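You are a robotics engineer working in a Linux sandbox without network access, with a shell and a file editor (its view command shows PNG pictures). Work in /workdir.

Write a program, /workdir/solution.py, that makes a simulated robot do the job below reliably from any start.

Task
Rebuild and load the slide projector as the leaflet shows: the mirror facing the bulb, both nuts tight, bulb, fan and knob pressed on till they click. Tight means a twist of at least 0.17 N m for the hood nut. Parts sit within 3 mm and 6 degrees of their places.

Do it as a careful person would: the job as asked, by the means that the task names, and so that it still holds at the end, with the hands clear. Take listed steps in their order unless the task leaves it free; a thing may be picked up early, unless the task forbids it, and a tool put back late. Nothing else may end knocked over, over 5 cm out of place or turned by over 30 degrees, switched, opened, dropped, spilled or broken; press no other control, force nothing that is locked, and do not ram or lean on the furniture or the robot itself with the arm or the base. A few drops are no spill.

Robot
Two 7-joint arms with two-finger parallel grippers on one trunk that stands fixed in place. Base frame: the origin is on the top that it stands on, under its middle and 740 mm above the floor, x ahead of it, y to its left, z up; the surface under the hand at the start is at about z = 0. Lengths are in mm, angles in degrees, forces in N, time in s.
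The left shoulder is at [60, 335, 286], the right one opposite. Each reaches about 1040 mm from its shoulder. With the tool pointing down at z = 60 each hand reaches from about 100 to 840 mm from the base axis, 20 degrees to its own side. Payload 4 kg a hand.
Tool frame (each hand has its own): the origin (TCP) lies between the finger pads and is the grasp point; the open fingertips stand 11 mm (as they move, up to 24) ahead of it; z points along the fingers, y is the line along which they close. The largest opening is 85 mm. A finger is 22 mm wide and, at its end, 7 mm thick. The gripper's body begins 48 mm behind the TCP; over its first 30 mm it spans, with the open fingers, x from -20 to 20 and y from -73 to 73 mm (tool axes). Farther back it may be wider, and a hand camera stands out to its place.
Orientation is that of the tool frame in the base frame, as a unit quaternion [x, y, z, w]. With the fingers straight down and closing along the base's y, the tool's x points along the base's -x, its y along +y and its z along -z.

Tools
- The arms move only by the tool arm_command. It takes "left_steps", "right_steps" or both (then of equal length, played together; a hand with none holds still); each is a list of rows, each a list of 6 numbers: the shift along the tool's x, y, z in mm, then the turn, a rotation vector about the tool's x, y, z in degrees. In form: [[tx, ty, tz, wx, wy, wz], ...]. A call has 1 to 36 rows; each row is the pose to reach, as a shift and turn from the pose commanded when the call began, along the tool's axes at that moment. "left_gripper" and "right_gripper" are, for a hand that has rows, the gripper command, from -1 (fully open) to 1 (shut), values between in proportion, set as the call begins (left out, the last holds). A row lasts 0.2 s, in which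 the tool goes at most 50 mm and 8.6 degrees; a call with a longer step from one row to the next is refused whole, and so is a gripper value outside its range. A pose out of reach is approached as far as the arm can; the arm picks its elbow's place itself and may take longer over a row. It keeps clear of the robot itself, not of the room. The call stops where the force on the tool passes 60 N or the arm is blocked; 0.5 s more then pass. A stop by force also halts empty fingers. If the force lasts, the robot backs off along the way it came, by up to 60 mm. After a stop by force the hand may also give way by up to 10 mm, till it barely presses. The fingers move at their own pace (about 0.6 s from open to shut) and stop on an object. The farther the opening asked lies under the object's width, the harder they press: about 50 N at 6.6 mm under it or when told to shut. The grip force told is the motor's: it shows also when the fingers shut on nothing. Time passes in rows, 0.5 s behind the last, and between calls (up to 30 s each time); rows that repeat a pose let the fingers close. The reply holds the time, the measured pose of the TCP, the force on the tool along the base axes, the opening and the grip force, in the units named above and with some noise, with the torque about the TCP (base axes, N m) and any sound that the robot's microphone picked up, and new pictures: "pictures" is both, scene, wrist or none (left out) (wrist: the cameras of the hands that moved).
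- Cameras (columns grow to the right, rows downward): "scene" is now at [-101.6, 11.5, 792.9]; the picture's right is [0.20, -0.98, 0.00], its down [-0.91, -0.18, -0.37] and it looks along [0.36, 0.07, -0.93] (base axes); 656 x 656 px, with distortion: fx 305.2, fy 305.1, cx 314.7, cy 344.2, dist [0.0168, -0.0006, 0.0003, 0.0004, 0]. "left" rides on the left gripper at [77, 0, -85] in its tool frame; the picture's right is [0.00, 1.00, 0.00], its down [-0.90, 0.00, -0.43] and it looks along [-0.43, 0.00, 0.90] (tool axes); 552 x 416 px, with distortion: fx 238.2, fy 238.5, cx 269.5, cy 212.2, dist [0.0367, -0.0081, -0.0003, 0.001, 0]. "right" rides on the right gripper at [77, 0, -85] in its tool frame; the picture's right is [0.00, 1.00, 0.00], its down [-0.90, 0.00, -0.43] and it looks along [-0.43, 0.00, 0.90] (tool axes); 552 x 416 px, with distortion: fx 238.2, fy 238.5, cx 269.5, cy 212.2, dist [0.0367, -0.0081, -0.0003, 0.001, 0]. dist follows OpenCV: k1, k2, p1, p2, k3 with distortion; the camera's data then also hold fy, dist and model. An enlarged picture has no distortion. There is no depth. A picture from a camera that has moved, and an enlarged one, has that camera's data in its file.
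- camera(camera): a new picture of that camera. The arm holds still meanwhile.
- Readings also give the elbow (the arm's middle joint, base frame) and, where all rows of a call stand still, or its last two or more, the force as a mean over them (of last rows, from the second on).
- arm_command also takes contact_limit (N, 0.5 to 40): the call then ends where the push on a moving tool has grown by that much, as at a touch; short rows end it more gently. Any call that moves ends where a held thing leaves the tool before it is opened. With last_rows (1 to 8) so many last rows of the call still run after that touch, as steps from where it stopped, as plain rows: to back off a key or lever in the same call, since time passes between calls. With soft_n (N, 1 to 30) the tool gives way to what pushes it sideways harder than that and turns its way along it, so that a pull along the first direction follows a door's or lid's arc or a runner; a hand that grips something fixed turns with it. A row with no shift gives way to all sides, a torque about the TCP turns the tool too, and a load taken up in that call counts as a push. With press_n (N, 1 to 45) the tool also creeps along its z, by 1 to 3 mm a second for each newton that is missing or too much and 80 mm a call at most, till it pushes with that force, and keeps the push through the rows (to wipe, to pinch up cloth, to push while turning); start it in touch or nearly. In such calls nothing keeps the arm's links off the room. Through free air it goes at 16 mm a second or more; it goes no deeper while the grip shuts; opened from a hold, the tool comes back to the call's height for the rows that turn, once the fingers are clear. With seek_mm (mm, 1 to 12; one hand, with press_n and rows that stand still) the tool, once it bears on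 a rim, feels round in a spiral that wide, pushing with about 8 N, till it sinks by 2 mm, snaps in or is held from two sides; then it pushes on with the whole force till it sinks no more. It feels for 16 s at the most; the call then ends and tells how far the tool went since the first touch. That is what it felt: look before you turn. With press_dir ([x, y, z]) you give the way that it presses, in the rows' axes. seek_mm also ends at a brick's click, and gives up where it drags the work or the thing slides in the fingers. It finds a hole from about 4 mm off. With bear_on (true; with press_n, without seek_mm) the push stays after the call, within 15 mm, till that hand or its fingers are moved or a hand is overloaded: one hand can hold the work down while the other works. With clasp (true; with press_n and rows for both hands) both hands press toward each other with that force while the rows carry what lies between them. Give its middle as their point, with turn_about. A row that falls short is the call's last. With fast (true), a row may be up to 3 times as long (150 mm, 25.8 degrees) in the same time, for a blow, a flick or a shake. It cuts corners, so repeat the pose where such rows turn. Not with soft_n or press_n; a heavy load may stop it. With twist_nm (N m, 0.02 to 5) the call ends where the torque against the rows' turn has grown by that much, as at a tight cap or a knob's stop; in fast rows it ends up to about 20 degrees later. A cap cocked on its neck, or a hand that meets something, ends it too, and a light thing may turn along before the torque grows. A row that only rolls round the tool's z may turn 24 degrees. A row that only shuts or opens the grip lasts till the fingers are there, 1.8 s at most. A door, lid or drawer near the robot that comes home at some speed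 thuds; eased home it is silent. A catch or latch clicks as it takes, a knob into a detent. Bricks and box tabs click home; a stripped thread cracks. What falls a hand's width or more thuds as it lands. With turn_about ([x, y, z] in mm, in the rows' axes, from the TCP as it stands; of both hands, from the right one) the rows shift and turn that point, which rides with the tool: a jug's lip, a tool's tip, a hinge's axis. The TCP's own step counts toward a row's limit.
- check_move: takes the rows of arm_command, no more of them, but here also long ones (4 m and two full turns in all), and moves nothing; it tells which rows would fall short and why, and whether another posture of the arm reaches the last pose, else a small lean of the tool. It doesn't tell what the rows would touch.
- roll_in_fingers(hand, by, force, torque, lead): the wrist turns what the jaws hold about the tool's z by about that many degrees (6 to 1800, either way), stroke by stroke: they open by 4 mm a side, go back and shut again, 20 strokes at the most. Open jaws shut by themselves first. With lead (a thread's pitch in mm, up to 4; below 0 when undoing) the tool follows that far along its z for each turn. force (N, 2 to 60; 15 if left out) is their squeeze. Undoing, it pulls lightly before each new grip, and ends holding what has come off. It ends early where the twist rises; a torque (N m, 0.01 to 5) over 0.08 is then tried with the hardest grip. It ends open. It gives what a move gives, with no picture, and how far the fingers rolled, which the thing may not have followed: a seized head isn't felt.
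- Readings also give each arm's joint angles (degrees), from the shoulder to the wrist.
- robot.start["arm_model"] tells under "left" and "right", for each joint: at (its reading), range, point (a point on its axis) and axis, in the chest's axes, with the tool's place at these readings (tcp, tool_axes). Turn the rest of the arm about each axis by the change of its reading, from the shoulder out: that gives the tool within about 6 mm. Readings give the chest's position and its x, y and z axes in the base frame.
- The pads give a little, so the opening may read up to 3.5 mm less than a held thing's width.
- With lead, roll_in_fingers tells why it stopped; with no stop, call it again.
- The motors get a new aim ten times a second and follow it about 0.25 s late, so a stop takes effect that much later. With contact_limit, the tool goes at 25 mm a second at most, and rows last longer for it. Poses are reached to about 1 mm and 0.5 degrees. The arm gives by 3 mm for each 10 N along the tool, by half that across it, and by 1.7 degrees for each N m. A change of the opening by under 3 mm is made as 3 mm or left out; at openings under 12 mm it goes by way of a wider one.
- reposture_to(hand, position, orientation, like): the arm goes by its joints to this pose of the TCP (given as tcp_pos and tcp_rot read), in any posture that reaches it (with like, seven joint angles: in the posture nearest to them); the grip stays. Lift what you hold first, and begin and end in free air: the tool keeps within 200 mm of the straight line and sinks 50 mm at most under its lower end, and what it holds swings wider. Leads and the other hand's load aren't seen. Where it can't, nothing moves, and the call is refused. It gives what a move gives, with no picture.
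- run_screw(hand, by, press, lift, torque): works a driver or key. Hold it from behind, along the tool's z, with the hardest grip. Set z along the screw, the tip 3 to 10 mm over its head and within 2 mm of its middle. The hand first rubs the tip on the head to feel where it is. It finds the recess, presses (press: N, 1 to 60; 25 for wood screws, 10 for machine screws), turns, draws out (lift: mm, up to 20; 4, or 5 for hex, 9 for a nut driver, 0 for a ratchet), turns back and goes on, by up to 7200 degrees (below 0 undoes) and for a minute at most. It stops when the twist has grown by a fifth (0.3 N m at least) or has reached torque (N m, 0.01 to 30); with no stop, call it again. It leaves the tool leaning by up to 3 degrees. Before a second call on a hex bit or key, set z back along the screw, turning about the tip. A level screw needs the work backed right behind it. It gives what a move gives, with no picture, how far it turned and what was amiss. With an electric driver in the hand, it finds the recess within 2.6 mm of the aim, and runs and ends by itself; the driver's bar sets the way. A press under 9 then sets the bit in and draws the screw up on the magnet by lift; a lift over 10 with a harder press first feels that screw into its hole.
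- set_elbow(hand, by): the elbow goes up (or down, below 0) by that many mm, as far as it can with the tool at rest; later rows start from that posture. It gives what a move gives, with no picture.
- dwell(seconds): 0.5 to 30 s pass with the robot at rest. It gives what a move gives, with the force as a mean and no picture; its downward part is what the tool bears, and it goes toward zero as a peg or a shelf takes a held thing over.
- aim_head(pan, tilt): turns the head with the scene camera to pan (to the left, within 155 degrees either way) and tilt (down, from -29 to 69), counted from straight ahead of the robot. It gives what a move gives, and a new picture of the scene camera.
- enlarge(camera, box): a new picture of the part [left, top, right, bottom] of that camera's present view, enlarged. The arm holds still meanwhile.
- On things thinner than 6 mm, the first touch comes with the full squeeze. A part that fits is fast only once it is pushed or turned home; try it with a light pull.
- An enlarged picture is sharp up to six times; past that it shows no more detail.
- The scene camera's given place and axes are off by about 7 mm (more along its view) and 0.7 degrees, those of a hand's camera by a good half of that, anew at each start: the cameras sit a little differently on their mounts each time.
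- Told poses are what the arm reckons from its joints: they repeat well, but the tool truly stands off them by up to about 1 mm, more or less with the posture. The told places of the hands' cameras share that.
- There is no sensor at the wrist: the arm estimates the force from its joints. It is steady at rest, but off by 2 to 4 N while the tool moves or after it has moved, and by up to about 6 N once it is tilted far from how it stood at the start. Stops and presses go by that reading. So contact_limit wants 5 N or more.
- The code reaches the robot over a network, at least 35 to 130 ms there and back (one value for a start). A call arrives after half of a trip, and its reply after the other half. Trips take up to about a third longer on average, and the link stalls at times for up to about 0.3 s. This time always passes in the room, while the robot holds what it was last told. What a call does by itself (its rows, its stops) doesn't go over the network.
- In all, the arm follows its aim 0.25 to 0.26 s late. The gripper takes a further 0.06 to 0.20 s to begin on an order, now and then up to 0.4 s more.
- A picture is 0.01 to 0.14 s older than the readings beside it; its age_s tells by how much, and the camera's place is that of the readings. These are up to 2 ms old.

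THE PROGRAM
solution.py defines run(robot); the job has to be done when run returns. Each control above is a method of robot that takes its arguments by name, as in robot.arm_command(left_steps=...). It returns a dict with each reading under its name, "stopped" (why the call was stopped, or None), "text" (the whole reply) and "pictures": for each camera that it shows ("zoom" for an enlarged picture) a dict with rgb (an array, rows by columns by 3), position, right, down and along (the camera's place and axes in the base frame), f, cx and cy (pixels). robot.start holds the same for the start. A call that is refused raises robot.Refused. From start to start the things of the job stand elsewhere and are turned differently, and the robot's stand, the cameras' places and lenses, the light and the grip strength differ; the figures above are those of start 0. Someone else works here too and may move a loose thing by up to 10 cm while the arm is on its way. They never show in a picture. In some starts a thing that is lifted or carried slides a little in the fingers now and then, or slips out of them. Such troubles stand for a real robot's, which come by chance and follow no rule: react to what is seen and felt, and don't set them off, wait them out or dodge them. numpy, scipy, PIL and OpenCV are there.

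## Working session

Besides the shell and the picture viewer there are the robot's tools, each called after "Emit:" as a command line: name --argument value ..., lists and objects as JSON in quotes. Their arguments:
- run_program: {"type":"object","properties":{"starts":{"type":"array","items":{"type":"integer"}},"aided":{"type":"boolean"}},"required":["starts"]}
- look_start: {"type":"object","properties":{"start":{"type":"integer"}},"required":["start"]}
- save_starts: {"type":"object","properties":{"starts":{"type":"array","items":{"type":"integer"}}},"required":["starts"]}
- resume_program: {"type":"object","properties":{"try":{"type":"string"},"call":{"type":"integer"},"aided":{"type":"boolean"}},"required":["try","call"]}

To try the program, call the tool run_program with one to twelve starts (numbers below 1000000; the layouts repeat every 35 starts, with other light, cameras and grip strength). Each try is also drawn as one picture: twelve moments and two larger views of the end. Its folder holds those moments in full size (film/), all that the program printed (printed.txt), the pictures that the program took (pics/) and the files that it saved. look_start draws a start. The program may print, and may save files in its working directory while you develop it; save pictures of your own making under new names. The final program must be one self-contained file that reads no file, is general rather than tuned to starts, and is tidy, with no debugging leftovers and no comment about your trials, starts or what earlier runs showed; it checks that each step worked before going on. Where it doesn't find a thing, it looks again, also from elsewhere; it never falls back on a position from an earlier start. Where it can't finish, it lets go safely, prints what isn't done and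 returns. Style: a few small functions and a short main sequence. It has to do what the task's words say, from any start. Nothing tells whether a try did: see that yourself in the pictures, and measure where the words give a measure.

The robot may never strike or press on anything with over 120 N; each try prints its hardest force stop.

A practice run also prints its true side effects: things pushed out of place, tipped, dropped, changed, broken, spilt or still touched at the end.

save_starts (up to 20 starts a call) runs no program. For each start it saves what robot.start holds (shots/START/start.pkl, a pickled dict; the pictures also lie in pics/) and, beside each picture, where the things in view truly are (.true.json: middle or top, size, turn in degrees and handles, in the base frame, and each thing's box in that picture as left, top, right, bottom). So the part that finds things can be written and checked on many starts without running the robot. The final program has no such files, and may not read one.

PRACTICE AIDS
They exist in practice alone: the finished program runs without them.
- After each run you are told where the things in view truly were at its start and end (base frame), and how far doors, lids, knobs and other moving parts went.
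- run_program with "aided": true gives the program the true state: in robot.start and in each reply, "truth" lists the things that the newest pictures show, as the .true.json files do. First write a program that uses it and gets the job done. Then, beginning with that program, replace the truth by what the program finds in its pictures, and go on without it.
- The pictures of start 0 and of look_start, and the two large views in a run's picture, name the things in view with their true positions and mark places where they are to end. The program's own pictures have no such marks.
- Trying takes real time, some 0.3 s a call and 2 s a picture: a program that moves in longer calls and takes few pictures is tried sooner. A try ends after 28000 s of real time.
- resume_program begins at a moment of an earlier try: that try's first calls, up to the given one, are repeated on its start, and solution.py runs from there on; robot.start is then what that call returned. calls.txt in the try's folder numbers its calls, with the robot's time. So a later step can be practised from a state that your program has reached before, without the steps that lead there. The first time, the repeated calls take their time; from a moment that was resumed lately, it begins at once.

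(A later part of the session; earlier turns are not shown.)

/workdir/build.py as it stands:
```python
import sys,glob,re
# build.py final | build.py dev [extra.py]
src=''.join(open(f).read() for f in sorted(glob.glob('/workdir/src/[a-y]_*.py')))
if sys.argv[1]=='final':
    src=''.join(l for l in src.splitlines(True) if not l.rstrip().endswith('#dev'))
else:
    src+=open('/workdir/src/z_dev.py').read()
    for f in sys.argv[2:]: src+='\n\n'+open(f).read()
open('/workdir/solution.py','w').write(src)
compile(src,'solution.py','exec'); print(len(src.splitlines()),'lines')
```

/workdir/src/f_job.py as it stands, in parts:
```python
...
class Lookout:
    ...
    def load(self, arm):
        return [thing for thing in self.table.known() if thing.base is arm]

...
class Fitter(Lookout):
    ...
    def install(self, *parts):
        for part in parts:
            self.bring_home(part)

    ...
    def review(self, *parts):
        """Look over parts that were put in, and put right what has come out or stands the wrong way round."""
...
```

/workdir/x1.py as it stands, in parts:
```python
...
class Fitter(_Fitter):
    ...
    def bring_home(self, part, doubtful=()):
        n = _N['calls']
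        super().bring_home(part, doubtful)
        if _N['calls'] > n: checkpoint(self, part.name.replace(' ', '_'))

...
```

```bash
cd /workdir/src; cat e_arms.py a_geo.py
```

```text
# ---------------------------------------------------------------- the arms

class Arm:
    """One arm, with its gripper and its camera."""

    def __init__(self, robot, name, side):
        self.robot, self.name, self.side, self.eye, self.mat = robot, name, side, CAMERA, None
        self.rest = at([300, 600 * side, 400], down(180 + 48 * side))
        self.clicks = 0
        self.read(robot.start)

    def read(self, reply):
        position, rotation, self.opening, self.angles = (
            np.array(reply[f'{self.name}_{key}']) for key in ('tcp_pos', 'tcp_rot', 'opening', 'joint angles'))
        self.pose, self.reply = shift(*position), reply
        self.pose[:3, :3] = Rotation.from_quat(rotation).as_matrix()
        self.clicks += any(line.startswith('heard') and ('snap' in line or 'click' in line) for line in reply['text'].splitlines())

    def call(self, control, **arguments):
        try:
            self.read(getattr(self.robot, control)(**arguments))
        except self.robot.Refused as refusal:
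            raise Trouble(f'{control} was refused: {refusal}')

    def reposture(self, pose):
        self.call('reposture_to', hand=self.name, position=pose[:3, 3].tolist(), like=joints(self.side, pose).clip(-170, 170).tolist(),
                  orientation=Rotation.from_matrix(pose[:3, :3]).as_quat().tolist())

    def rows(self, rows, opening=None, **options):
        """Play rows. Gives the reason if they were stopped."""
        if opening is not None:
            options[f'{self.name}_gripper'] = float(np.clip(1 - opening / 42.5, -1, 1))
        self.call('arm_command', **{f'{self.name}_steps': np.array(rows).tolist()}, **options)
        if 'left the tool' in str(self.reply['stopped']):
            raise Trouble('it slipped out of the fingers')
        return self.reply['stopped']

    def move(self, *poses, step=45, **options):
        """Go through poses on straight lines. Gives the reason if the arm stopped on the way."""
        path = [self.pose]
        for pose in poses:
            start, way = path[-1], untwist(inv(path[-1]) @ pose)
            count = int(max(norm(way[:3]) / step, norm(way[3:]) / 8)) + 1
            path += [start @ twist(way * (i + 1) / count) for i in range(count)]
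        for i in range(1, len(path), 35):
            rows = [untwist(inv(self.pose) @ pose) for pose in path[i:i + 35]]
            if self.rows(rows + rows[-1:], **options):
                return self.reply['stopped']
            if self.off(path[i:i + 35][-1]) > 8:
                return 'it fell short'

    def off(self, pose):
        """How far the tool is from pose, in mm or degrees."""
        return abs(untwist(inv(pose) @ self.pose)).max()

    def reach(self, *poses, **options):
        """Like move, where nothing should be in the way."""
        reason = self.move(*poses, **options)
        if reason:
            raise Trouble(f'the {self.name} arm did not get there: {reason}')

    def creep(self, *poses):
        """Like reach, slowly, among things."""
        self.reach(*poses, step=8, contact_limit=10)

    def feel(self, pose, force, step=2):
        """Go toward pose in one call, till the push has grown by force. Tells whether it did."""
        return self.move(pose, step=max(step, norm(pose[:3, 3] - self.pose[:3, 3]) / 34), contact_limit=force)

    def seek(self, way):
        """Feel round for the hole under a part that bears on a rim, and push it in along way. Tells whether it sank."""
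        return 'it sank' in str(self.rows([np.zeros(6)] * 2, press_n=11, seek_mm=4, press_dir=(way @ self.pose[:3, :3]).tolist()))

    def grip(self, opening):
        self.rows([np.zeros(6)] * 3, opening)

    def raise_elbow(self):
        sag = UPPER_ARM * np.diff(np.cos(np.radians([self.angles[1], joints(self.side, self.pose)[1]])))[0]
        if sag > 25:
            self.call('set_elbow', hand=self.name, by=float(sag - 4))

    def route(self, goal, relief, points, step):
        """Poses that take points of the hand straight up, then low over all things to goal, or as near above it as is clear."""
        def clear(T):
            return T[2, 3] + max(15 - relief.clearance(apply(T, points), 15), 0)

        ends = [at([*T[:2, 3], clear(T)], T) for T in (self.pose, goal)]
        angles = np.array([joints(self.side, T)[4:] for T in ends])
        angles[0, 2] += 360 * round((self.angles[6] - angles[0, 2]) / 360)
        x, y, z = (np.array(ends)[:, :3, 3] - shoulder(self.side)).T
        count = 3 * int(max(1.15 * norm(np.diff([x, y, z])) / step, np.ptp(angles, axis=0).max() / 7)) + 4
        angles = np.linspace(*angles.clip([-90, 12, -170], [90, 114, 170]), count)
        heading, radius, z = np.linspace(*np.c_[np.arctan2(y, x), np.hypot(x, y), z], count).T
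        sweep = np.linspace(-.5, .5, count) * min(np.ptp(heading), 2.5)
        radius = np.maximum(radius * np.cos(sweep[0]) / np.cos(sweep), np.minimum(radius, 330))
        places = np.c_[radius * np.cos(heading), radius * np.sin(heading), z] + shoulder(self.side)
        for _ in range(3):
            heights = maximum_filter1d([clear(tool_at(self.side, *pair)) for pair in zip(places, angles)], 7)
            places[:, 2] = np.minimum(np.maximum.accumulate(heights), np.maximum.accumulate(heights[::-1])[::-1])
        path = [tool_at(self.side, *pair) for pair in (*zip(places[::3], angles[::3]), (ends[1][:3, 3], angles[-1]))]
        return np.array_split([ends[0], *path], int(np.ptp(angles, axis=0).max() / 60) + 1)

    def swing(self, goal, relief, load=(), step=45, **options):
        """Follow the route to goal, piece by piece, since the elbow sinks aside as the wrist turns."""
        points = np.vstack([hand_points(int(max(self.opening, options.get('opening', 0)))), *load])
        for piece in self.route(goal, relief, points, step):
            self.raise_elbow()
            way = [self.pose, *piece]
            reason = self.move(*piece, step=step, **options)
            if reason:
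                self.move(*way[max(np.argmin([self.off(pose) for pose in way]) - 1, 0)::-1], step=step)
                raise Trouble(f'the {self.name} arm did not get there: {reason}')
        self.raise_elbow()

    def twisted(self, limit):
        """Whether the upper arm or the wrist has wound away from its usual posture by more than limit."""
        return abs(self.angles - joints(self.side, self.pose))[[2, 4, 5, 6]].max() > limit

    def park(self, relief):
        """Go to the resting place, into the usual posture; by the joints, from higher up, if there is no other way."""
        if self.off(self.rest) > 20:
            try:
                self.swing(self.rest, relief)
            except Trouble:
                self.move(at([*self.pose[:2, 3], 350], self.pose))
        if self.off(self.rest) > 20 or self.twisted(45):
            self.reposture(self.rest)

    def enlarge(self, box):
        return Picture(self.robot.enlarge(camera=self.name, box=[int(side) for side in box])['pictures']['zoom'], self)

    def look(self, points):
        """An enlarged picture that shows these points."""
        seen = apply(inv(self.pose @ self.eye), points)
        pixels = seen[:, :2] / np.maximum(seen[:, 2:], 1) * 238 + [270, 212]
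        size = np.array([552, 416])
        half = size / 2 * np.clip((np.ptp(pixels, axis=0) / size).max() + .08, .25, .8)
        middle = np.clip((pixels.min(0) + pixels.max(0)) / 2, half, size - half)
        return self.enlarge([*(middle - half), *(middle + half)])

    def strain(self, tool, opening, relief):
        """How awkward it is to lower the hand to this pose; infinite where it can't be done."""
        if abs(tool[2, 1]) > .6 or tool[2, 2] > -.35 or tool[2, 3] - abs(tool[2, 1]) * opening / 2 < 0:
            return np.inf
        own, hand = shoulder(self.side)[:2], np.linspace(*apply(tool, [[0, 0, -HAND], [0, 0, -90]])[:, :2], 10)
        links = np.r_[np.linspace(own, hand[0], 30), hand]
        room = min(norm(links - MAST, axis=1).min() - 85, norm(hand - own, axis=1).min() - 120,
                   norm(np.r_[links, links - 100 * tool[:2, 2]] - own * [1, -1], axis=1).min() - 125)
        if room < -25 or not 252 < norm(wrist(self.side, tool)) < 727:
            return np.inf
        points = apply(tool, hand_points(int(opening)))
        tight = sum(relief.clearance(points, margin) < -1.5 for margin in relief.MARGINS)
        if tight == len(relief.MARGINS):
            return np.inf
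        raised = shift(z=max(60, 30 - relief.clearance(points, 15))) @ tool
        spans = [norm(wrist(self.side, T)) for T in (tool, raised)]
        swivel, bend, roll = np.transpose([joints(self.side, T)[4:] for T in (tool, raised)])
        bent = (np.sin(np.radians(bend)) * np.cos(np.radians(swivel))).min()
        if max(spans) > 727 or bent < .1 or bend.max() > 114 or abs(roll).max() > 166:
            return np.inf
        lean = np.degrees(np.arccos(min(-tool[2, 2], 1)))
        return ((0, .5, 1.5, 4, 8)[tight] + lean / 40 + lean ** 2 / 900 + 12 * abs(tool[2, 1])
                + max(abs(roll[0]) - 100, 0) / 15 + abs(roll[0]) / 200 + 12 * max(.35 - bent, 0)
                + max(60 - room, 0) / 15 + max(-room, 0) / 2 + max(280 - min(spans), 0) / 30 + max(max(spans) - 680, 0) / 30)
"""Rebuild and load the slide projector. Lengths are in mm, angles in degrees, poses 4 x 4 matrices."""
import itertools
from collections import Counter
from contextlib import suppress
from functools import cached_property, lru_cache

import cv2
import numpy as np
from numpy.linalg import inv, norm
from scipy.ndimage import maximum_filter1d
from scipy.optimize import linear_sum_assignment
from scipy.spatial.transform import Rotation


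class Trouble(Exception):
    """A step did not go as planned; things names those that may not be where they were thought to be."""

    def __init__(self, text, *things):
        super().__init__(text)
        self.things = things


# ---------------------------------------------------------------- poses

def shift(x=0, y=0, z=0):
    T = np.eye(4)
    T[:3, 3] = x, y, z
    return T


def twist(v):
    """The pose with shift v[:3] and rotation vector v[3:]."""
    T = shift(*v[:3])
    T[:3, :3] = cv2.Rodrigues(np.radians(np.array(v[3:], float)))[0]
    return T


def untwist(T):
    return np.r_[T[:3, 3], Rotation.from_matrix(T[:3, :3]).as_rotvec(degrees=True)]


def turn(x=0, y=0, z=0):
    return twist([0, 0, 0, x, y, z])


def at(point, T=np.eye(4)):
    """The orientation of T, placed at point."""
    T = T.copy()
    T[:3, 3] = point
    return T


def apply(T, points):
    return np.asarray(points) @ T[:3, :3].T + T[:3, 3]


def down(yaw=0, tilt=0):
    """The tool pointing down, turned by yaw and leaning by tilt about its closing line."""
    return turn(z=yaw) @ turn(y=180 + tilt)


UPPER_ARM, FOREARM, HAND = 421, 314.4, 309.5


def shoulder(side):
    return np.array([60, 335 * side, 286])


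def wrist(side, T):
    """The way from the shoulder to the wrist for the tool at T."""
    return T[:3, 3] - HAND * T[:3, 2] - shoulder(side)


def arm_angles(way, tip):
    """Heading, lift and bend of an arm, elbow up, that puts the point tip of its forearm at way from the shoulder."""
    out, length = np.sqrt(max(way[0] ** 2 + way[1] ** 2 - tip[1] ** 2, 1)), np.hypot(tip[0], tip[2])
    span = np.clip(np.hypot(out, way[2]), abs(UPPER_ARM - length) + 1, UPPER_ARM + length - 1)
    return np.degrees([np.arctan2(way[1], way[0]) - np.arctan2(tip[1], out),
                       np.arctan2(out, way[2]) - np.arccos((UPPER_ARM ** 2 + span ** 2 - length ** 2) / (2 * UPPER_ARM * span)),
                       np.arccos((span ** 2 - UPPER_ARM ** 2 - length ** 2) / (2 * UPPER_ARM * length)) - np.arctan2(tip[0], tip[2])])


def joints(side, T):
    """The joint angles that reach T with the elbow up."""
    heading, lift, bend = arm_angles(wrist(side, T), (0, 0, FOREARM))
    R = turn(y=-lift - bend) @ turn(z=-heading) @ T
    a, b, c = np.degrees([np.arctan2(R[1, 2], R[0, 2]), np.arccos(np.clip(R[2, 2], -1, 1)), np.arctan2(-R[2, 1], R[2, 0])])
    return np.array([-side * heading, lift, 0, bend, side * a, b, side * c])


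def tool_at(side, point, q):
    """The tool's pose at point, or as near as the arm gets, when the three joints of the wrist stand at q."""
    hand = shift(z=FOREARM) @ turn(z=side * q[0]) @ turn(y=q[1]) @ turn(z=side * q[2] + 180) @ shift(z=HAND)
    heading, lift, bend = arm_angles(point - shoulder(side), hand[:3, 3])
    return shift(*shoulder(side)) @ turn(z=heading) @ turn(y=lift) @ shift(z=UPPER_ARM) @ turn(y=np.clip(bend, 15, 143)) @ hand
```

```bash
cd /workdir; ls runs | tail -8; ls runs/028_start12 | head -40; ./lg 028_start12 'checkpoint lens' | head -40
```

```text
026_start115
027_start115
028_start12
028_start13
028_start14
028_start15
028_start16
028_start17
calls.txt
dbg
film
film.png
log.txt
pics
printed.txt
solution.py
state_bulb.pkl
state_fan.pkl
state_front_condenser.pkl
state_front_nut.pkl
state_heat_filter.pkl
state_hood.pkl
state_knob.pkl
state_lens.pkl
state_mirror.pkl
state_ready.pkl
state_rear_condenser.pkl
state_rear_nut.pkl
==== checkpoint lens call 365 cpu 121.19 
plan magazine 4.51 0.21 left 0 0 
refit magazine 1.49 [ 1.02 -0.16 -0.22] [-0. 0. 0.13] [72]
trouble magazine it slipped out of the fingers [] 
locate magazine 0.56 69.05 [305.3 76.1 48.2 0. 0. 87.8] [73]
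match magazine 0.56 [305.3 76.1 48.2 0. 0. 87.8] 
locate magazine 0.74 17.25 [307.6 76.5 50.4 75.6 -78.4 -65.6] [74]
match magazine 0.74 [307.6 76.5 50.4 75.6 -78.4 -65.6] 
marks magazine [0.] 
plan magazine inf inf left 0 0 
drag magazine left [ 299.3 82.5 101.9 -155.9 90. 0. ] [ 22.5 -39. 0. 0. 0. 0. ] 
locate magazine 0.70 43.89 [339. 53.4 46.8 59.4 -55.1 -86.8] [75]
match magazine 0.70 [339. 53.4 46.8 59.4 -55.1 -86.8] 
locate magazine 0.40 17.70 [318.3 55.8 61.6 99.2 60.8 73.6] [76]
match magazine 0.40 [318.3 55.8 61.6 99.2 60.8 73.6] 
locate magazine 0.41 25.57 [315.8 51.8 40.3 -0. -0. 85.5] [77]
match magazine 0.41 [315.8 51.8 40.3 -0. -0. 85.5] 
locate magazine 0.73 16.64 [318.2 55.6 45.3 -69.3 -70. 58.4] [78]
match magazine 0.73 [318.2 55.6 45.3 -69.3 -70. 58.4] 
marks magazine [0.] 
plan magazine inf inf left 0 0 
drag magazine left [ 312.5 49.7 97.1 -155.9 90. 0. ] [ 0. 45. 0. 0. 0. 0.] 
locate magazine 0.49 30.72 [319.5 75.7 48.2 0. -0. 80.5] [79]
match magazine 0.49 [319.5 75.7 48.2 0. -0. 80.5] 
locate magazine 0.62 27.56 [ 348.8 72.3 55.2 -103.3 -33.7 92.2] [80]
match magazine 0.62 [ 348.8 72.3 55.2 -103.3 -33.7 92.2] 
locate magazine 0.54 32.35 [297. 77.7 45.5 63.9 54.1 66.9] [81]
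match magazine 0.54 [297. 77.7 45.5 63.9 54.1 66.9] 
locate magazine 0.46 6.07 [319.4 74.9 48.2 -0. -0. 80.5] [82]
match magazine 0.46 [319.4 74.9 48.2 -0. -0. 80.5] 
locate magazine 0.61 inf [320.1 70.4 62.2 106.4 41.4 82.5] [83]
trouble magazine the magazine is not to be seen ['magazine'] 
locate magazine 0.51 50.76 [ 311.7 79.4 82.7 -103.2 119.8 -34.1] [84]
match magazine 0.51 [ 311.7 79.4 82.7 -103.2 119.8 -34.1] 
locate magazine 0.59 26.80 [287.6 79.4 46.9 78.8 68.1 57.6] [85]
match magazine 0.59 [287.6 79.4 46.9 78.8 68.1 57.6] 
locate magazine 0.45 37.20 [323.3 75.1 59.8 22.4 -25.8 -97.3] [86]
match magazine 0.45 [323.3 75.1 59.8 22.4 -25.8 -97.3] 
locate magazine 0.71 32.55 [316.3 74.4 51.6 -72.9 86.2 -69.1] [87]
match magazine 0.71 [316.3 74.4 51.6 -72.9 86.2 -69.1] 
```

```bash
cd /workdir; cat src/b_shapes.py
```

```text
# ---------------------------------------------------------------- shapes

class Shape:
    """Painted quads, with the edges between them and the normals on both sides of each edge."""

    def __init__(self, *arrays):
        self.quads, self.normals, self.paints, self.edges, self.sides, self.marked = self.arrays = arrays

    def __add__(self, other):
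        return union([self, other])

    def moved(self, T):
        R = T[:3, :3].T
        return Shape(apply(T, self.quads), self.normals @ R, self.paints, apply(T, self.edges), self.sides @ R, self.marked)

    @cached_property
    def corners(self):
        """The outermost points."""
        points = self.quads.reshape(-1, 3)
        return np.unique(points[(points @ np.transpose(list(itertools.product((-1, 0, 1), repeat=3)))).argmax(0)], axis=0)

    def painted(self, paint):
        return Shape(self.quads, self.normals, np.full(len(self.paints), paint), *self.arrays[3:])

    def scatter(self, count=None, gap=None):
        """Points spread over the surface, with their normals and paints."""
        a, b, c, d = self.quads.transpose(1, 0, 2)
        area = np.cumsum(norm(np.cross(c - a, d - b), axis=1) / 2)
        count = count or int(area[-1] / gap ** 2)
        face = np.searchsorted(area, (np.arange(count) + .5) / count * area[-1])
        u, v = (np.arange(count) * [[.7548777], [.5698403]] % 1)[..., None]
        points = (a[face] * (1 - u) + b[face] * u) * (1 - v) + (d[face] * (1 - u) + c[face] * u) * v
        return points, self.normals[face], self.paints[face]


def union(shapes):
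    return Shape(*map(np.concatenate, zip(*(shape.arrays for shape in shapes))))


def skin(rings, paints):
    """The surface over a stack of rings of points, with one paint or one for each band."""
    rings = np.array(rings, float)
    ahead = np.roll(rings, -1, 1)
    quads = np.stack([rings[:-1], ahead[:-1], ahead[1:], rings[1:]], 2)
    N = np.cross(quads[:, :, 2] - quads[:, :, 0], quads[:, :, 3] - quads[:, :, 1])
    N /= norm(N, axis=2, keepdims=True)
    paints = np.broadcast_to(np.array(paints.split())[:, None], N.shape[:2])
    edges = np.r_[np.stack([rings[:-1], rings[1:]], 2), np.stack([rings, ahead], 2)]
    sides = np.r_[np.stack([np.roll(N, 1, 1), N], 2), np.stack([np.r_[N[:1], N], np.r_[N, N[-1:]]], 2)]
    marked = (sides[:, :, 0] * sides[:, :, 1]).sum(2) < .855
    marked[len(N):] |= np.r_[paints, [[''] * N.shape[1]]] != np.r_[[[''] * N.shape[1]], paints]
    real = norm(edges[:, :, 0] - edges[:, :, 1], axis=2) > 1e-3
    return Shape(quads.reshape(-1, 4, 3), N.reshape(-1, 3), paints.ravel(), edges[real], sides[real], marked[real])


def circle(n):
    angles = np.arange(n) * 2 * np.pi / n
    return np.c_[np.cos(angles), np.sin(angles)]


def lathe(profile, paints, n=32):
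    """A body of revolution about z; the profile of (radius, height) runs up the outside."""
    return skin([np.c_[r * circle(n), [z] * n] for r, z in profile], paints)


def slab(x, y, profile, paints):
    """Like lathe, for a rectangle of half sizes x and y; the profile gives (inset, height)."""
    return skin([np.c_[SQUARE * np.maximum([x - inset, y - inset], 0) * (inset < 99), [z] * 4] for inset, z in profile], paints)


def block(x0, x1, y0, y1, z0, z1, paint):
    return slab((x1 - x0) / 2, (y1 - y0) / 2, [(99, z0), (0, z0), (0, z1), (99, z1)], paint).moved(shift((x0 + x1) / 2, (y0 + y1) / 2))


def ridge(x0, x1, y0, y1, z0, z1, bevels, paint):
    """A block without a bottom, whose top is bevelled at its (x0, x1, y0, y1) sides."""
    foot = np.array([x0, x1, y0, y1], float)
    top = foot + np.multiply(bevels, [1, -1, 1, -1])
    levels = (foot, z0), (foot, z1 - 1.6 * max(bevels)), (top, z1), (np.repeat([x0 + x1, y0 + y1], 2) / 2, z1)
    return skin([np.c_[r[[1, 0, 0, 1]], r[[3, 3, 2, 2]], [z] * 4] for r, z in levels], paint)


def twice(shape):
    return shape + shape.moved(turn(z=180))


def tray(length, width, height, slots, gap, paint):
    """Side walls and the dividers between slots, for a rack or the magazine."""
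    ends = np.r_[-length, np.repeat(slots, 2) + np.tile([-gap, gap], len(slots)), length].reshape(-1, 2)
    dividers = union(ridge(a, b, 3 - width, width - 3, 0, height, (2, 2, 0, 0), paint) for a, b in ends)
    return dividers + twice(ridge(-length, length, width - 3, width, 0, height, (0, 0, 1.1, 0), paint))


def plate(thickness, rim, window, paint):
    """A frame that stands across x; its rim and its window are rings of points."""
    rings = [np.c_[[side * thickness / 2] * len(ring), ring] for side in (-1, 1) for ring in [0 * window, window, rim][::-side]]
    return skin(rings, f'any {paint} {paint} {paint} any')


def disc(radius, paint):
    return lathe([(radius, 0), (0, 0)], paint, 24)


def patch(x, y, paint):
    return slab(x, y, [(0, 0), (99, 0)], paint)


SQUARE = np.array([[1, 1], [-1, 1], [-1, -1], [1, -1]])
ALONG_X = turn(y=90)
AXIS = 40
FAN_SHAFT, SOCKET, KNOB_SHAFT, FRAME = (-116, AXIS), (-49, AXIS), (99, -55), (-36, -56)
STUDS = (-135, 74), (15, 3)
OPTIC_SLOTS = -77, -21, 3, 27
SLIDE_SLOTS = np.arange(-45, 46, 18)

SHAFT = lathe([(8, 40), (8, 44), (3, 44), (3, 54), (2, 55), (0, 55)], 'grey grey steel steel steel', 20)
POSTS = twice(ridge(-6.43, 6.43, 23.5, 26.57, 40, 60, (0, 0, 1.2, 0), 'steel')
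              + ridge(3.35, 6.43, 19.5, 23.5, 40, 60, (1.2, 0, 0, 0), 'steel')
              + ridge(-6.43, -3.35, 19.5, 23.5, 40, 60, (0, 1.2, 0, 0), 'steel'))
BASE = skin([np.c_[(np.repeat(SQUARE, 4, 0) * [146, 91] + r * circle(12)[(np.arange(16) - np.arange(16) // 4) % 12]) * (r > 0), [z] * 16]
             for r, z in [(1, 4), (3.1, 5.3), (4, 7.5), (4, 36.5), (3.1, 38.7), (1.8, 39.7), (.1, 40), (0, 40)]], 'beige')
FITTINGS = union([
    SHAFT.moved(shift(*FAN_SHAFT)), SHAFT.moved(shift(*KNOB_SHAFT)),
    lathe([(11, 40), (11, 48), (6.25, 48), (6.25, 40), (0, 40)], 'white white any any').moved(shift(*SOCKET)),
    *(POSTS.moved(shift(x, AXIS)) for x in OPTIC_SLOTS),
    *(lathe([(2.8, 40), (2.8, 114), (2, 115), (0, 115)], 'steel', 16).moved(shift(*stud)) for stud in STUDS),
    block(49, 55, 10, 22, 40, 94, 'grey'), block(49, 55, 58, 70, 40, 94, 'grey'),
    block(49, 55, 22, 58, 79, 94, 'grey'), block(49, 55, 22, 58, 40, 51, 'grey'),
    lathe([(20.45, 73.1), (25.2, 73.1), (25.2, 109.2), (20.45, 109.2), (20.45, 73.1)], 'grey').moved(shift(0, AXIS, 65) @ ALONG_X),
    slab(59.8, 33.2, [(0, 40), (0, 48), (2.5, 48), (4, 46.5), (4, 40)], 'grey').moved(shift(*FRAME))])

FAN = lathe([(0, 0), (22, 0), (22, 3), (8, 3), (8, 31), (7, 32), (0, 32)], 'orange') + union(
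    block(8, 21.5, -.7, .7, 3, 15, 'orange').moved(turn(z=45 * i)) for i in range(8))
BULB = lathe([(0, 0), (4, 0), (6, 2), (6, 14), (9, 18), (9, 42), (7, 46), (0, 46)], 'steel steel steel cream cream cream cream')
KNOB = lathe([(0, 0), (14, 0), (14, 16.5), (12.5, 18), (10, 18), (0, 18)], 'black black black black steel')
NUT = lathe([(3.3, 0), (7, 0), (7, 4), (12.3, 4), (12.3, 14), (3.3, 14), (3.3, 0)], 'brass brass brass brass brass any')
LENS = lathe([(0, -35), (18.5, -35), (20, -33.5), (20, 9), (23.45, 9), (23.45, 34), (22.45, 35), (17.8, 35), (0, 35)],
             'steel steel steel black black black black any')
HOOD_HOLES = union(disc(3.8, 'black').moved(shift(*hole, 62.05)) for hole in ((-81.5, 34), (68.5, -37)))
HOOD = union([
    block(-94.75, 94.75, -47.1, 47.1, 59, 62, 'grey'), block(-94.75, -91.75, -44.1, 44.1, 0, 59, 'grey'),
    block(-94.75, 94.75, 44.1, 47.1, 0, 59, 'grey'), block(-94.75, 94.75, -47.1, -44.1, 0, 59, 'grey'),
    slab(30, 12, [(0, 62), (0, 80), (99, 80)], 'any white'),
    *(patch(1.75, 8.4, 'black').moved(shift(6.75 * i - 23.6, 0, 80.05)) for i in range(8)),
    HOOD_HOLES])
MAGAZINE = union([tray(55, 28.55, 26, SLIDE_SLOTS, 1.8, 'pale'), patch(55, 28.55, 'pale').moved(shift(z=-.45) @ turn(x=180)),
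                  *(patch(1.8, 25.5, 'black').moved(shift(x, 0, 22.8)) for x in SLIDE_SLOTS)])
SLIDES = {colour: plate(3, SQUARE * 25, SQUARE * [18, 12], colour) for colour in ('white', 'blue', 'yellow', 'green', 'red', 'orange')}
LANDSCAPE = twice(union(patch(2.5, 18, paint).moved(shift(1.5, 0, z) @ ALONG_X) for paint, z in (('sky', 9.5), ('hill', -9.5))))
MIRROR, FILTER, CONDENSER = (plate(6, 23 * circle(24) / abs(circle(24)).max(1, keepdims=True), 17.75 * circle(24), colour)
                             for colour in ('red', 'green', 'black'))
MIRROR_FACES = disc(17, 'shine').moved(ALONG_X @ shift(z=3)) + disc(17, 'dull').moved(turn(y=-90) @ shift(z=3))
SLIDE_RACK_SLOTS, OPTIC_RACK_SLOTS = np.arange(-80, 81, 32), np.arange(-54, 55, 36)
SLIDE_RACK = tray(93.7, 28.5, 20, SLIDE_RACK_SLOTS, 1.9, 'wood')
OPTIC_RACK = tray(73.5, 26.5, 20, OPTIC_RACK_SLOTS, 3.4, 'wood')
STAND = lathe([(22, 0), (22, 5), (12, 5), (12, 14), (6, 14), (0, 14)], 'wood wood wood wood any')
CRADLE = block(-30.7, 30.7, -23.7, 23.7, 0, 4, 'wood') + union(block(-30.7, 5, y, y + 8, 4, 14, 'wood') for y in (-23.7, 15.7))
LEAFLET = slab(1.5, 212, [(0, z) for z in np.linspace(0, 302, 16)], 'paper').moved(turn(y=30)) + block(3, 200, -212, 212, 0, 2, 'paper')
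MAST = -25, 0
TRUNK = union([lathe([(50, 0), (50, 75), (0, 75)], 'any', 16), block(-60, 45, -30, 30, 75, 130, 'any'),
               lathe([(25, 130), (25, 700)], 'any', 8).moved(shift(*MAST)),
               *(lathe([(48, 0), (52, 330), (0, 330)], 'any', 16).moved(shift(60, y)) for y in (-335, 335))])


def fingertip(opening):
    """How far the fingers end ahead of the TCP."""
    return np.interp(opening, [0, 25, 45, 60, 75, 85], [24, 24, 22, 19, 15, 11])


def hand_boxes(opening):
    """Boxes round the fingers, gripper, camera and wrist in the tool frame, as x0, x1, y0, y1, z0, z1."""
    h, tip = opening / 2, fingertip(opening)
    finger = [(-11, 11, h, h + 7, tip - 38, tip), (-7.5, 7.5, h + 7, h + 13, tip - 40, tip - 6),
              (-18, 18, h, h + 31, tip - 55, tip - 38), (-20, 20, 0, 62 + h / 3, -90, tip - 47)]
    return np.array(finger + [(a, b, -d, -c, e, f) for a, b, c, d, e, f in finger]
                    + [(-46, 46, -46, 46, -350, -85), (-57, 98, -18, 18, -117, -80), (0, 80, -45, 45, -165, -135)])


@lru_cache
def hand_points(opening):
    """Points in the tool frame all over the hand and the way that its pads close, close-set on the fingers."""
    boxes = hand_boxes(opening)
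    boxes[[0, 4], [2, 3]] += -9, 9
    boxes = [block(*box, 'any') for box in boxes]
    return np.vstack([np.r_[box.corners, box.scatter(gap=2.5 if box.corners[:, 2].max() > -22 else 7)[0]] for box in boxes])


class Relief:
    """How high a shape stands over the table, in cells of 1 mm, with margins of several widths round it."""
    CORNER, SIZE, MARGINS = (-300, -1000), (1300, 2000), (0, 1, 3, 8, 15)

    def __init__(self, shape):
        self.tenths = {0: np.zeros(self.SIZE[::-1], np.uint16)}
        tops = shape.quads[..., 2].max(1)
        for i in np.argsort(tops):
            cv2.fillConvexPoly(self.tenths[0], np.int32((shape.quads[i, :, :2] - self.CORNER) * 16), float(10 * tops[i]), shift=4)

    def cells(self, points):
        return tuple(np.clip(points[:, :2] - self.CORNER + .5, 0, np.subtract(self.SIZE, 1)).astype(int).T[::-1])

    def under(self, points, margin):
        if margin not in self.tenths:
            self.tenths[margin] = cv2.dilate(self.tenths[0], cv2.getStructuringElement(cv2.MORPH_ELLIPSE, (2 * margin + 1,) * 2))
        return self.tenths[margin][self.cells(points)] / 10

    def room(self, points):
        """How far each point is from the nearest thing."""
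        return cv2.distanceTransform(np.uint8(self.tenths[0] == 0), cv2.DIST_L2, 3)[self.cells(points)]

    def clearance(self, points, margin):
        return (points[:, 2] - self.under(points, margin)).min()

    def unrest(self, points):
        """How far the points of a thing would be sunk into the table or afloat in the air."""
        return max(-points[:, 2].min() - 1, self.clearance(points, 3) - 2, 0)
```

```bash
cd /workdir; cat src/c_vision.py
```

```text
# ---------------------------------------------------------------- pictures

CAMERA = shift(77, 0, -85) @ turn(y=-25.55) @ turn(z=90)
RANDOM = np.random.default_rng(0)
PAINTS = {  # mean and spread of brightness, warmth and greenness, counted from the blue mat's
    'any': (0, 99, 0, 99, 0, 99), 'mat': (-.1, .5, 0, .1, 0, .04),
    'beige': (.15, .4, .5, .06, .03, .03), 'paper': (.2, .6, .45, .08, .02, .04),
    'grey': (-.35, .35, .31, .06, -.01, .03), 'pale': (0, .3, .32, .06, 0, .03), 'black': (-1.1, .45, .35, .2, -.01, .05),
    'white': (.3, .45, .44, .12, 0, .04), 'cream': (.5, .3, .47, .08, .03, .03), 'steel': (.25, .55, .37, .12, 0, .03),
    'wood': (-.4, .45, 1, .17, .04, .05), 'brass': (0, .8, 1.3, .55, .3, .14), 'orange': (-.5, .6, 1.8, .35, .03, .1),
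    'green': (-.6, .6, .45, .25, .38, .16), 'red': (-.6, .6, 1.35, .25, -.28, .12),
    'blue': (-.5, .6, -.4, .25, -.08, .08), 'yellow': (-.2, .6, 1.7, .35, .42, .14), 'glare': (.85, .3, .45, .2, .05, .08),
    'sky': (-.1, .6, -.1, .3, 0, .08), 'hill': (-1.2, .6, .6, .3, .2, .15), 'dull': (-1.2, .45, .55, .3, 0, .06),
    'shine': (0, 99, 0, 99, 0, 99)}


def paint_numbers(paints):
    return np.array([list(PAINTS).index(paint) for paint in paints], int)


def tones(rgb):
    """Brightness, warmth and greenness of colours."""
    return np.log(rgb + 6) @ np.float32([[1 / 3, 1, -.5], [1 / 3, 0, 1], [1 / 3, -1, -.5]])


def mat_tone(pictures):
    """The tone of the mat, the bluest thing in pictures of the table."""
    seen = np.vstack([tones(picture.rgb[::8, ::8]).reshape(-1, 3) for picture in pictures])
    return np.median(seen[seen[:, 1] < np.percentile(seen[:, 1], 35)], 0)


class Picture:
    """An enlarged picture of a hand camera, with the state of the hand that carried it."""

    def __init__(self, data, arm):
        self.arm, self.f, self.centre = arm, data['f'], np.array([data['cx'], data['cy']])
        self.rgb = cv2.GaussianBlur(data['rgb'].astype(np.float32), (0, 0), .8)
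        axes = np.eye(4)
        axes[:3, :3] = Rotation.from_matrix(np.transpose([data['right'], data['down'], data['along']])).as_matrix()
        self.tool = at(arm.pose[:3, 3], axes @ inv(CAMERA))
        self.fingers = union(block(*box, 'any') for box in hand_boxes(arm.opening)[[0, 1, 2, 4, 5, 6]] + [-1, 1] * 3)
        self.expect([])

    @property
    def view(self):
        """From the base frame to the camera's."""
        return inv(self.tool @ self.arm.eye)

    @cached_property
    def fits(self):
        """How well each paint fits each pixel, from 0 to 255."""
        seen = tones(self.rgb) - self.arm.mat
        seen[..., 0] = np.maximum(seen[..., 0], -1.3)
        fits = {name: np.uint8(255 * np.exp(-np.square((seen - paint[::2]) / paint[1::2]) @ np.float32([.3] * 3)))
                for name, paint in zip(PAINTS, np.float32(list(PAINTS.values())))}
        fits['brass'], fits['shine'] = np.maximum(fits['brass'], fits['glare'] // 5 * 4), 255 - fits['dull']
        return np.array(list(fits.values()))

    def fit(self, paints):
        return self.fits[paint_numbers(paints)].max(0) / np.float32(255)

    def explained(self, row, column, paint=None):
        """How well a paint, else the expected one, fits at these pixels, from 0 to 1."""
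        return self.fits[self.paint[row, column] if paint is None else paint, row, column] / np.float32(255)

    def surprise(self, paints, size):
        """How much better than what was expected these paints fit in a spot of some size round each pixel."""
        better = np.maximum(self.fit(paints) - self.explained(*np.indices(self.paint.shape, sparse=True)), 0)
        blur = size * self.f / inv(self.view)[2, 3] / 4
        return cv2.GaussianBlur(better, (0, 0), blur) - cv2.GaussianBlur(better, (0, 0), 2.5 * blur) / 2

    def pixels(self, points):
        return points[..., :2] / np.maximum(points[..., 2:], 1) * self.f + self.centre

    def inside(self, pixels):
        height, width = self.rgb.shape[:2]
        return (pixels[..., 0] > 2) & (pixels[..., 1] > 2) & (pixels[..., 0] < width - 3) & (pixels[..., 1] < height - 3)

    def lookup(self, points):
        """The rows and columns of points in the camera's frame, and whether they are in free sight."""
        pixels = self.pixels(points)
        inside = self.inside(pixels)
        column, row = np.moveaxis((pixels * inside[..., None] + .5).astype(int), -1, 0)
        return row, column, inside & (points[..., 2] < self.depth[row, column] + 2)

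    def expect(self, shapes):
        """Draw the depth and the paint that the fingers and these shapes in the base frame should show."""
        size = np.array(self.rgb.shape[1::-1])
        self.depth, self.paint = np.full(size[::-1], 1e4, np.float32), np.zeros(size[::-1], np.uint8)
        seen = union([self.fingers.moved(self.tool), *shapes]).moved(self.view)
        corners, distance = self.pixels(seen.quads), (seen.normals * seen.quads[:, 0]).sum(1)
        low, high = np.clip(corners.min(1), 0, size).astype(int), np.clip(corners.max(1) + 2, 0, size).astype(int)
        for i in np.flatnonzero((distance < -.1) & (high > low).all(1) & (seen.quads[..., 2].min(1) > 5)):
            area = np.s_[low[i, 1]:high[i, 1], low[i, 0]:high[i, 0]]
            row, column = np.ogrid[area]
            slope = seen.normals[i] @ [[1, 0, -self.centre[0]], [0, 1, -self.centre[1]], [0, 0, self.f]]
            depth = distance[i] * self.f / np.minimum(slope[0] * column + slope[1] * row + slope[2], -1e-6)
            mask = cv2.fillConvexPoly(np.zeros(depth.shape, np.uint8), np.int32((corners[i] - low[i]) * 16), 1, shift=4)
            mask = (mask > 0) & (depth < self.depth[area])
            self.depth[area][mask], self.paint[area][mask] = depth[mask], list(PAINTS).index(seen.paints[i])


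def hidden(points, shape):
    """Which points the shape hides from a camera at the origin."""
    depth = (shape.normals * shape.quads[:, 0]).sum(1)
    quads, normals, depth = shape.quads[depth < 0], shape.normals[depth < 0], depth[depth < 0]
    behind = (1 - depth / np.minimum(points @ normals.T, -1e-9)) * norm(points, axis=1)[:, None] > .4
    for i in range(4):
        behind &= points @ np.cross(quads[:, i], quads[:, i - 3]).T <= 1e-7
    return behind.any(1)


def outline(picture, shape, T):
    """Points on the edges of shape that show when it is at T in the camera's frame, and the normals there."""
    seen = shape.moved(T)
    facing = -(seen.sides * seen.edges[:, :1]).sum(2) / norm(seen.edges[:, :1], axis=2)
    shows = (facing.prod(1) < 0) | shape.marked & (facing.min(1) > .06)
    edges = seen.edges[shows & (seen.edges[:, :, 2].min(1) > 20)]
    ends = picture.pixels(edges)
    run = ends[:, 1] - ends[:, 0]
    length = np.r_[0, np.cumsum(norm(run, axis=1))]
    marks = np.arange(2, length[-1], 5)
    edge = np.searchsorted(length, marks) - 1
    share = ((marks - length[edge]) / np.diff(length)[edge])[:, None]
    points = edges[edge, 0] * (1 - share) + edges[edge, 1] * share
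    keep = np.flatnonzero(picture.lookup(points)[2])
    keep = keep[~hidden(points[keep], seen)]
    run = run[edge[keep]]
    return apply(inv(T), points[keep]), run[:, ::-1] * [1, -1] / norm(run, axis=1, keepdims=True)


def nearest_edges(picture, pixels, across, reach):
    """How far across from each pixel the picture has an edge, and how clear that edge is."""
    steps = np.arange(-reach - 1.5, reach + 1.6, .5)
    line = pixels[:, None] + across[:, None] * steps[:, None]
    along = across[:, None, ::-1] * [1.5, -1.5]
    colours = sum(cv2.remap(picture.rgb, (line + k * along).astype(np.float32), None, cv2.INTER_LINEAR,
                            borderMode=cv2.BORDER_REPLICATE) for k in (-1, 0, 1)) / 3
    slope = norm(colours[:, 4:] - colours[:, :-4], axis=2)
    before, here, after = slope[:, :-2], slope[:, 1:-1], slope[:, 2:]
    merit = (here > before) * (here >= after) * np.sqrt(here) * np.exp(-(steps[3:-3] / reach) ** 2)
    best = np.arange(len(pixels)), merit.argmax(1)
    offset = steps[3:-3][best[1]] + .25 * (before - after)[best] / np.minimum((before - 2 * here + after)[best], -1e-6)
    return offset, np.clip((here[best] - 5) / 12, 0, 1) * (merit[best] > 0)


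def align(shape, pictures, place, spread, reaches):
    """Fit the edges of shape to the pictures.

    place(x, picture) is the shape's pose in the camera's frame, for parameters x that lie within about
    spread of zero. reaches are the distances in mm to look for edges, round by round. Gives x, its
    covariance and the share of the outline that was found.
    """
    x, prior = np.zeros(len(spread)), np.diag(1. / np.square(spread))
    for reach in reaches:
        rows = []
        for picture in pictures:
            points, across = outline(picture, shape, place(x, picture))
            if len(points):
                seen = apply(place(x, picture), points)
                pixels = picture.pixels(seen)
                span = np.clip(reach * picture.f / np.median(seen[:, 2]), 2, 30)
                slopes = [((picture.pixels(apply(place(x + step, picture), points)) - pixels) * across).sum(1) * 1e3
                          for step in np.eye(len(x)) * 1e-3]
                rows.append(np.c_[(*slopes, *nearest_edges(picture, pixels, across, span), [span] * len(points))])
        if not rows:
            return x, inv(prior), 0
        rows = np.vstack(rows)
        J, (offset, clear, span), step = rows[:, :-3], rows[:, -3:].T, 0 * x
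        for k in range(8):
            weight = clear / (1 + ((offset - J @ step) / (span * (.25 + .5 ** (k + 1)))) ** 2) ** 2 / 4
            certainty = J.T @ (J * weight[:, None]) + prior
            step = np.linalg.solve(certainty, J.T @ (weight * offset) - prior @ x)
        x = x + step
    return x, inv(certainty), (clear * (abs(offset - J @ step) < span / 2)).sum() / (len(clear) + 8)


def likeness(shape, poses, pictures, count, exact=False):
    """For each pose, how much better the shape there explains the pictures' colours than what was expected."""
    points, normals, paints = shape.scatter(count)
    points, normals, paints = (a[paints != 'any'] for a in (np.float32(points), np.float32(normals), paints))
    paints = paint_numbers(paints)
    gain, weight = np.zeros((2, len(poses)))
    for picture in pictures:
        T = np.float32(picture.view @ poses)
        near = np.flatnonzero(picture.inside(picture.pixels(T[:, :3, :3] @ points.mean(0) + T[:, :3, 3])) | (len(T) < 999))
        R = T[near, :3, :3].transpose(0, 2, 1)
        seen = points @ R + T[near, None, :3, 3]
        row, column, free = picture.lookup(seen)
        if exact:
            free &= [~hidden(S, shape.moved(U)) for S, U in zip(seen, T)]
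        facing = np.maximum(-(normals @ R * seen).sum(2) / np.maximum(seen[..., 2], 1), 0) * free
        better = (picture.explained(row, column, paints) - picture.explained(row, column)) * (picture.paint[row, column] > 0)
        gain[near] += (facing * better).sum(1)
        weight[near] += facing.sum(1)
    return gain / (weight + .05 * len(points) * min(len(pictures), 3))


def spill(shape, poses, pictures):
    """For each pose, how much of what lies just outside the shape's outline is not as expected."""
    compass = np.array([(np.cos(a), np.sin(a)) for a in np.arange(.1, 6.3, np.pi / 6)])
    odd, total = np.zeros((2, len(poses)))
    for picture in pictures:
        T = picture.view @ poses
        seen = shape.corners @ T[:, :3, :3].transpose(0, 2, 1) + T[:, None, :3, 3]
        rim = np.take_along_axis(seen, (picture.pixels(seen) @ compass.T).argmax(1)[..., None], 1)
        row, column, free = picture.lookup(rim + np.c_[compass * 4, [0] * len(compass)])
        odd += (free * (1 - picture.explained(row, column))).sum(1)
        total += free.sum(1)
    return (odd + 1) / (total + 2)


def jitter(poses, middle, spread):
    """The poses, shifted and turned at random about the shape's middle along the base's axes."""
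    steps = RANDOM.normal(size=(len(poses), 6)) * spread
    R = Rotation.from_rotvec(steps[:, 3:], degrees=True).as_matrix() @ poses[:, :3, :3]
    poses = poses.copy()
    poses[:, :3, 3] += steps[:, :3] + (poses[:, :3, :3] - R) @ middle
    poses[:, :3, :3] = R
    return poses


def distinct(poses, rating, middle, gap, count):
    """The best poses, leaving out near copies of better ones."""
    places, best, left = poses[:, :3, :3] @ middle + poses[:, :3, 3], [], np.argsort(-rating)
    while len(left) and len(best) < count:
        best.append(left[0])
        turned = norm(poses[left, :3, :3] - poses[left[0], :3, :3], axis=(1, 2)) > 1
        left = left[turned | (norm(places[left] - places[left[0]], axis=1) > gap)]
    return poses[best]


def search(shape, seeds, pictures, spread):
    """The likeliest few poses of shape, bred from the seeds by steps of about spread."""
    middle = shape.corners.mean(0)
    for count, keep in ((16, 15000), (80, 900)):
        if len(seeds) > keep:
            parts = np.array_split(seeds, len(seeds) * count // 99999 + 1)
            seeds = seeds[np.argsort(-np.concatenate([likeness(shape, part, pictures, count) for part in parts]))[:keep]]

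    def rate(poses):
        return likeness(shape, poses, pictures, 400) - spill(shape, poses, pictures) / 2

    poses = np.float64(distinct(seeds, rate(seeds), middle, 4 * spread[0], 10))
    for scale in (1, 1, .6, .6, .3, .3, .15):
        brood = jitter(np.repeat(poses, 30, 0), middle, np.multiply(spread, scale))
        brood[::30] = poses
        rating = rate(brood).reshape(-1, 30)
        poses = brood[np.arange(0, len(brood), 30) + rating.argmax(1)]
    return distinct(poses, rating.max(1), middle, 2 * spread[0], 4)


def vote(points, pictures, measure):
    """What the image measure(picture) tells of each point, on the whole, in the pictures that show it."""
    total, count = np.zeros((2, *points.shape[:-1]))
    for picture in pictures:
        row, column, free = picture.lookup(apply(picture.view, points))
        total += free * measure(picture)[row, column]
        count += free
    return total / (count + 1)


def grid(low, high, step, z=0):
    x, y = np.meshgrid(np.arange(low[0], high[0], step), np.arange(low[1], high[1], step), indexing='ij')
    return np.stack([x, y, np.full(x.shape, z)], -1)
```

```bash
cd /workdir; sed -n 375,386p runs/028_start12/calls.txt | cut -c1-220
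cat > x4.py <<'EOF'

RESUME = '/workdir/tmp/st12.pkl'
def rebuild(fitter):
    t = fitter.table
    fitter.bring_home(t.magazine, [t.magazine])
    fitter.install(*t.slides)
    fitter.review(t.magazine, *t.slides)
    fitter.review(t.knob, t.lens)
EOF
cat x1.py x4.py > x5.py; python3 build.py dev x5.py; python3 - <<'EOF'
import pickle
s=pickle.load(open('/workdir/tmp/st12.pkl','rb'))
print(s['calls'], {k:v[0] for k,v in s['things'].items()}, s['fast'])
EOF
```

```text
375 1245.3 s arm_command
376 1246.9 s arm_command
377 1251.0 s arm_command
378 1251.1 s enlarge
379 1255.0 s arm_command
380 1255.2 s enlarge
381 1259.1 s arm_command
382 1259.2 s enlarge
383 1265.8 s arm_command
384 1266.0 s enlarge
385 1269.7 s arm_command
386 1273.1 s arm_command
1690 lines
382 {'body': None, 'leaflet': None, 'hood': 'body', 'slide rack': None, 'optics rack': None, 'magazine': None, 'cradle': None, 'stand': None, 'fan': 'body', 'lens': 'body', 'bulb': 'body', 'rear nut': 'body', 'front nut': 'body', 'knob': 'body', 'mirror': 'body', 'rear condenser': 'body', 'heat filter': 'body', 'front condenser': 'body', 'white slide': 'slide rack', 'blue slide': 'slide rack', 'yellow slide': 'slide rack', 'green slide': 'slide rack', 'red slide': 'slide rack', 'orange slide': 'slide rack'} ['fan', 'lens', 'bulb', 'rear nut', 'front nut', 'knob', 'heat filter']
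```

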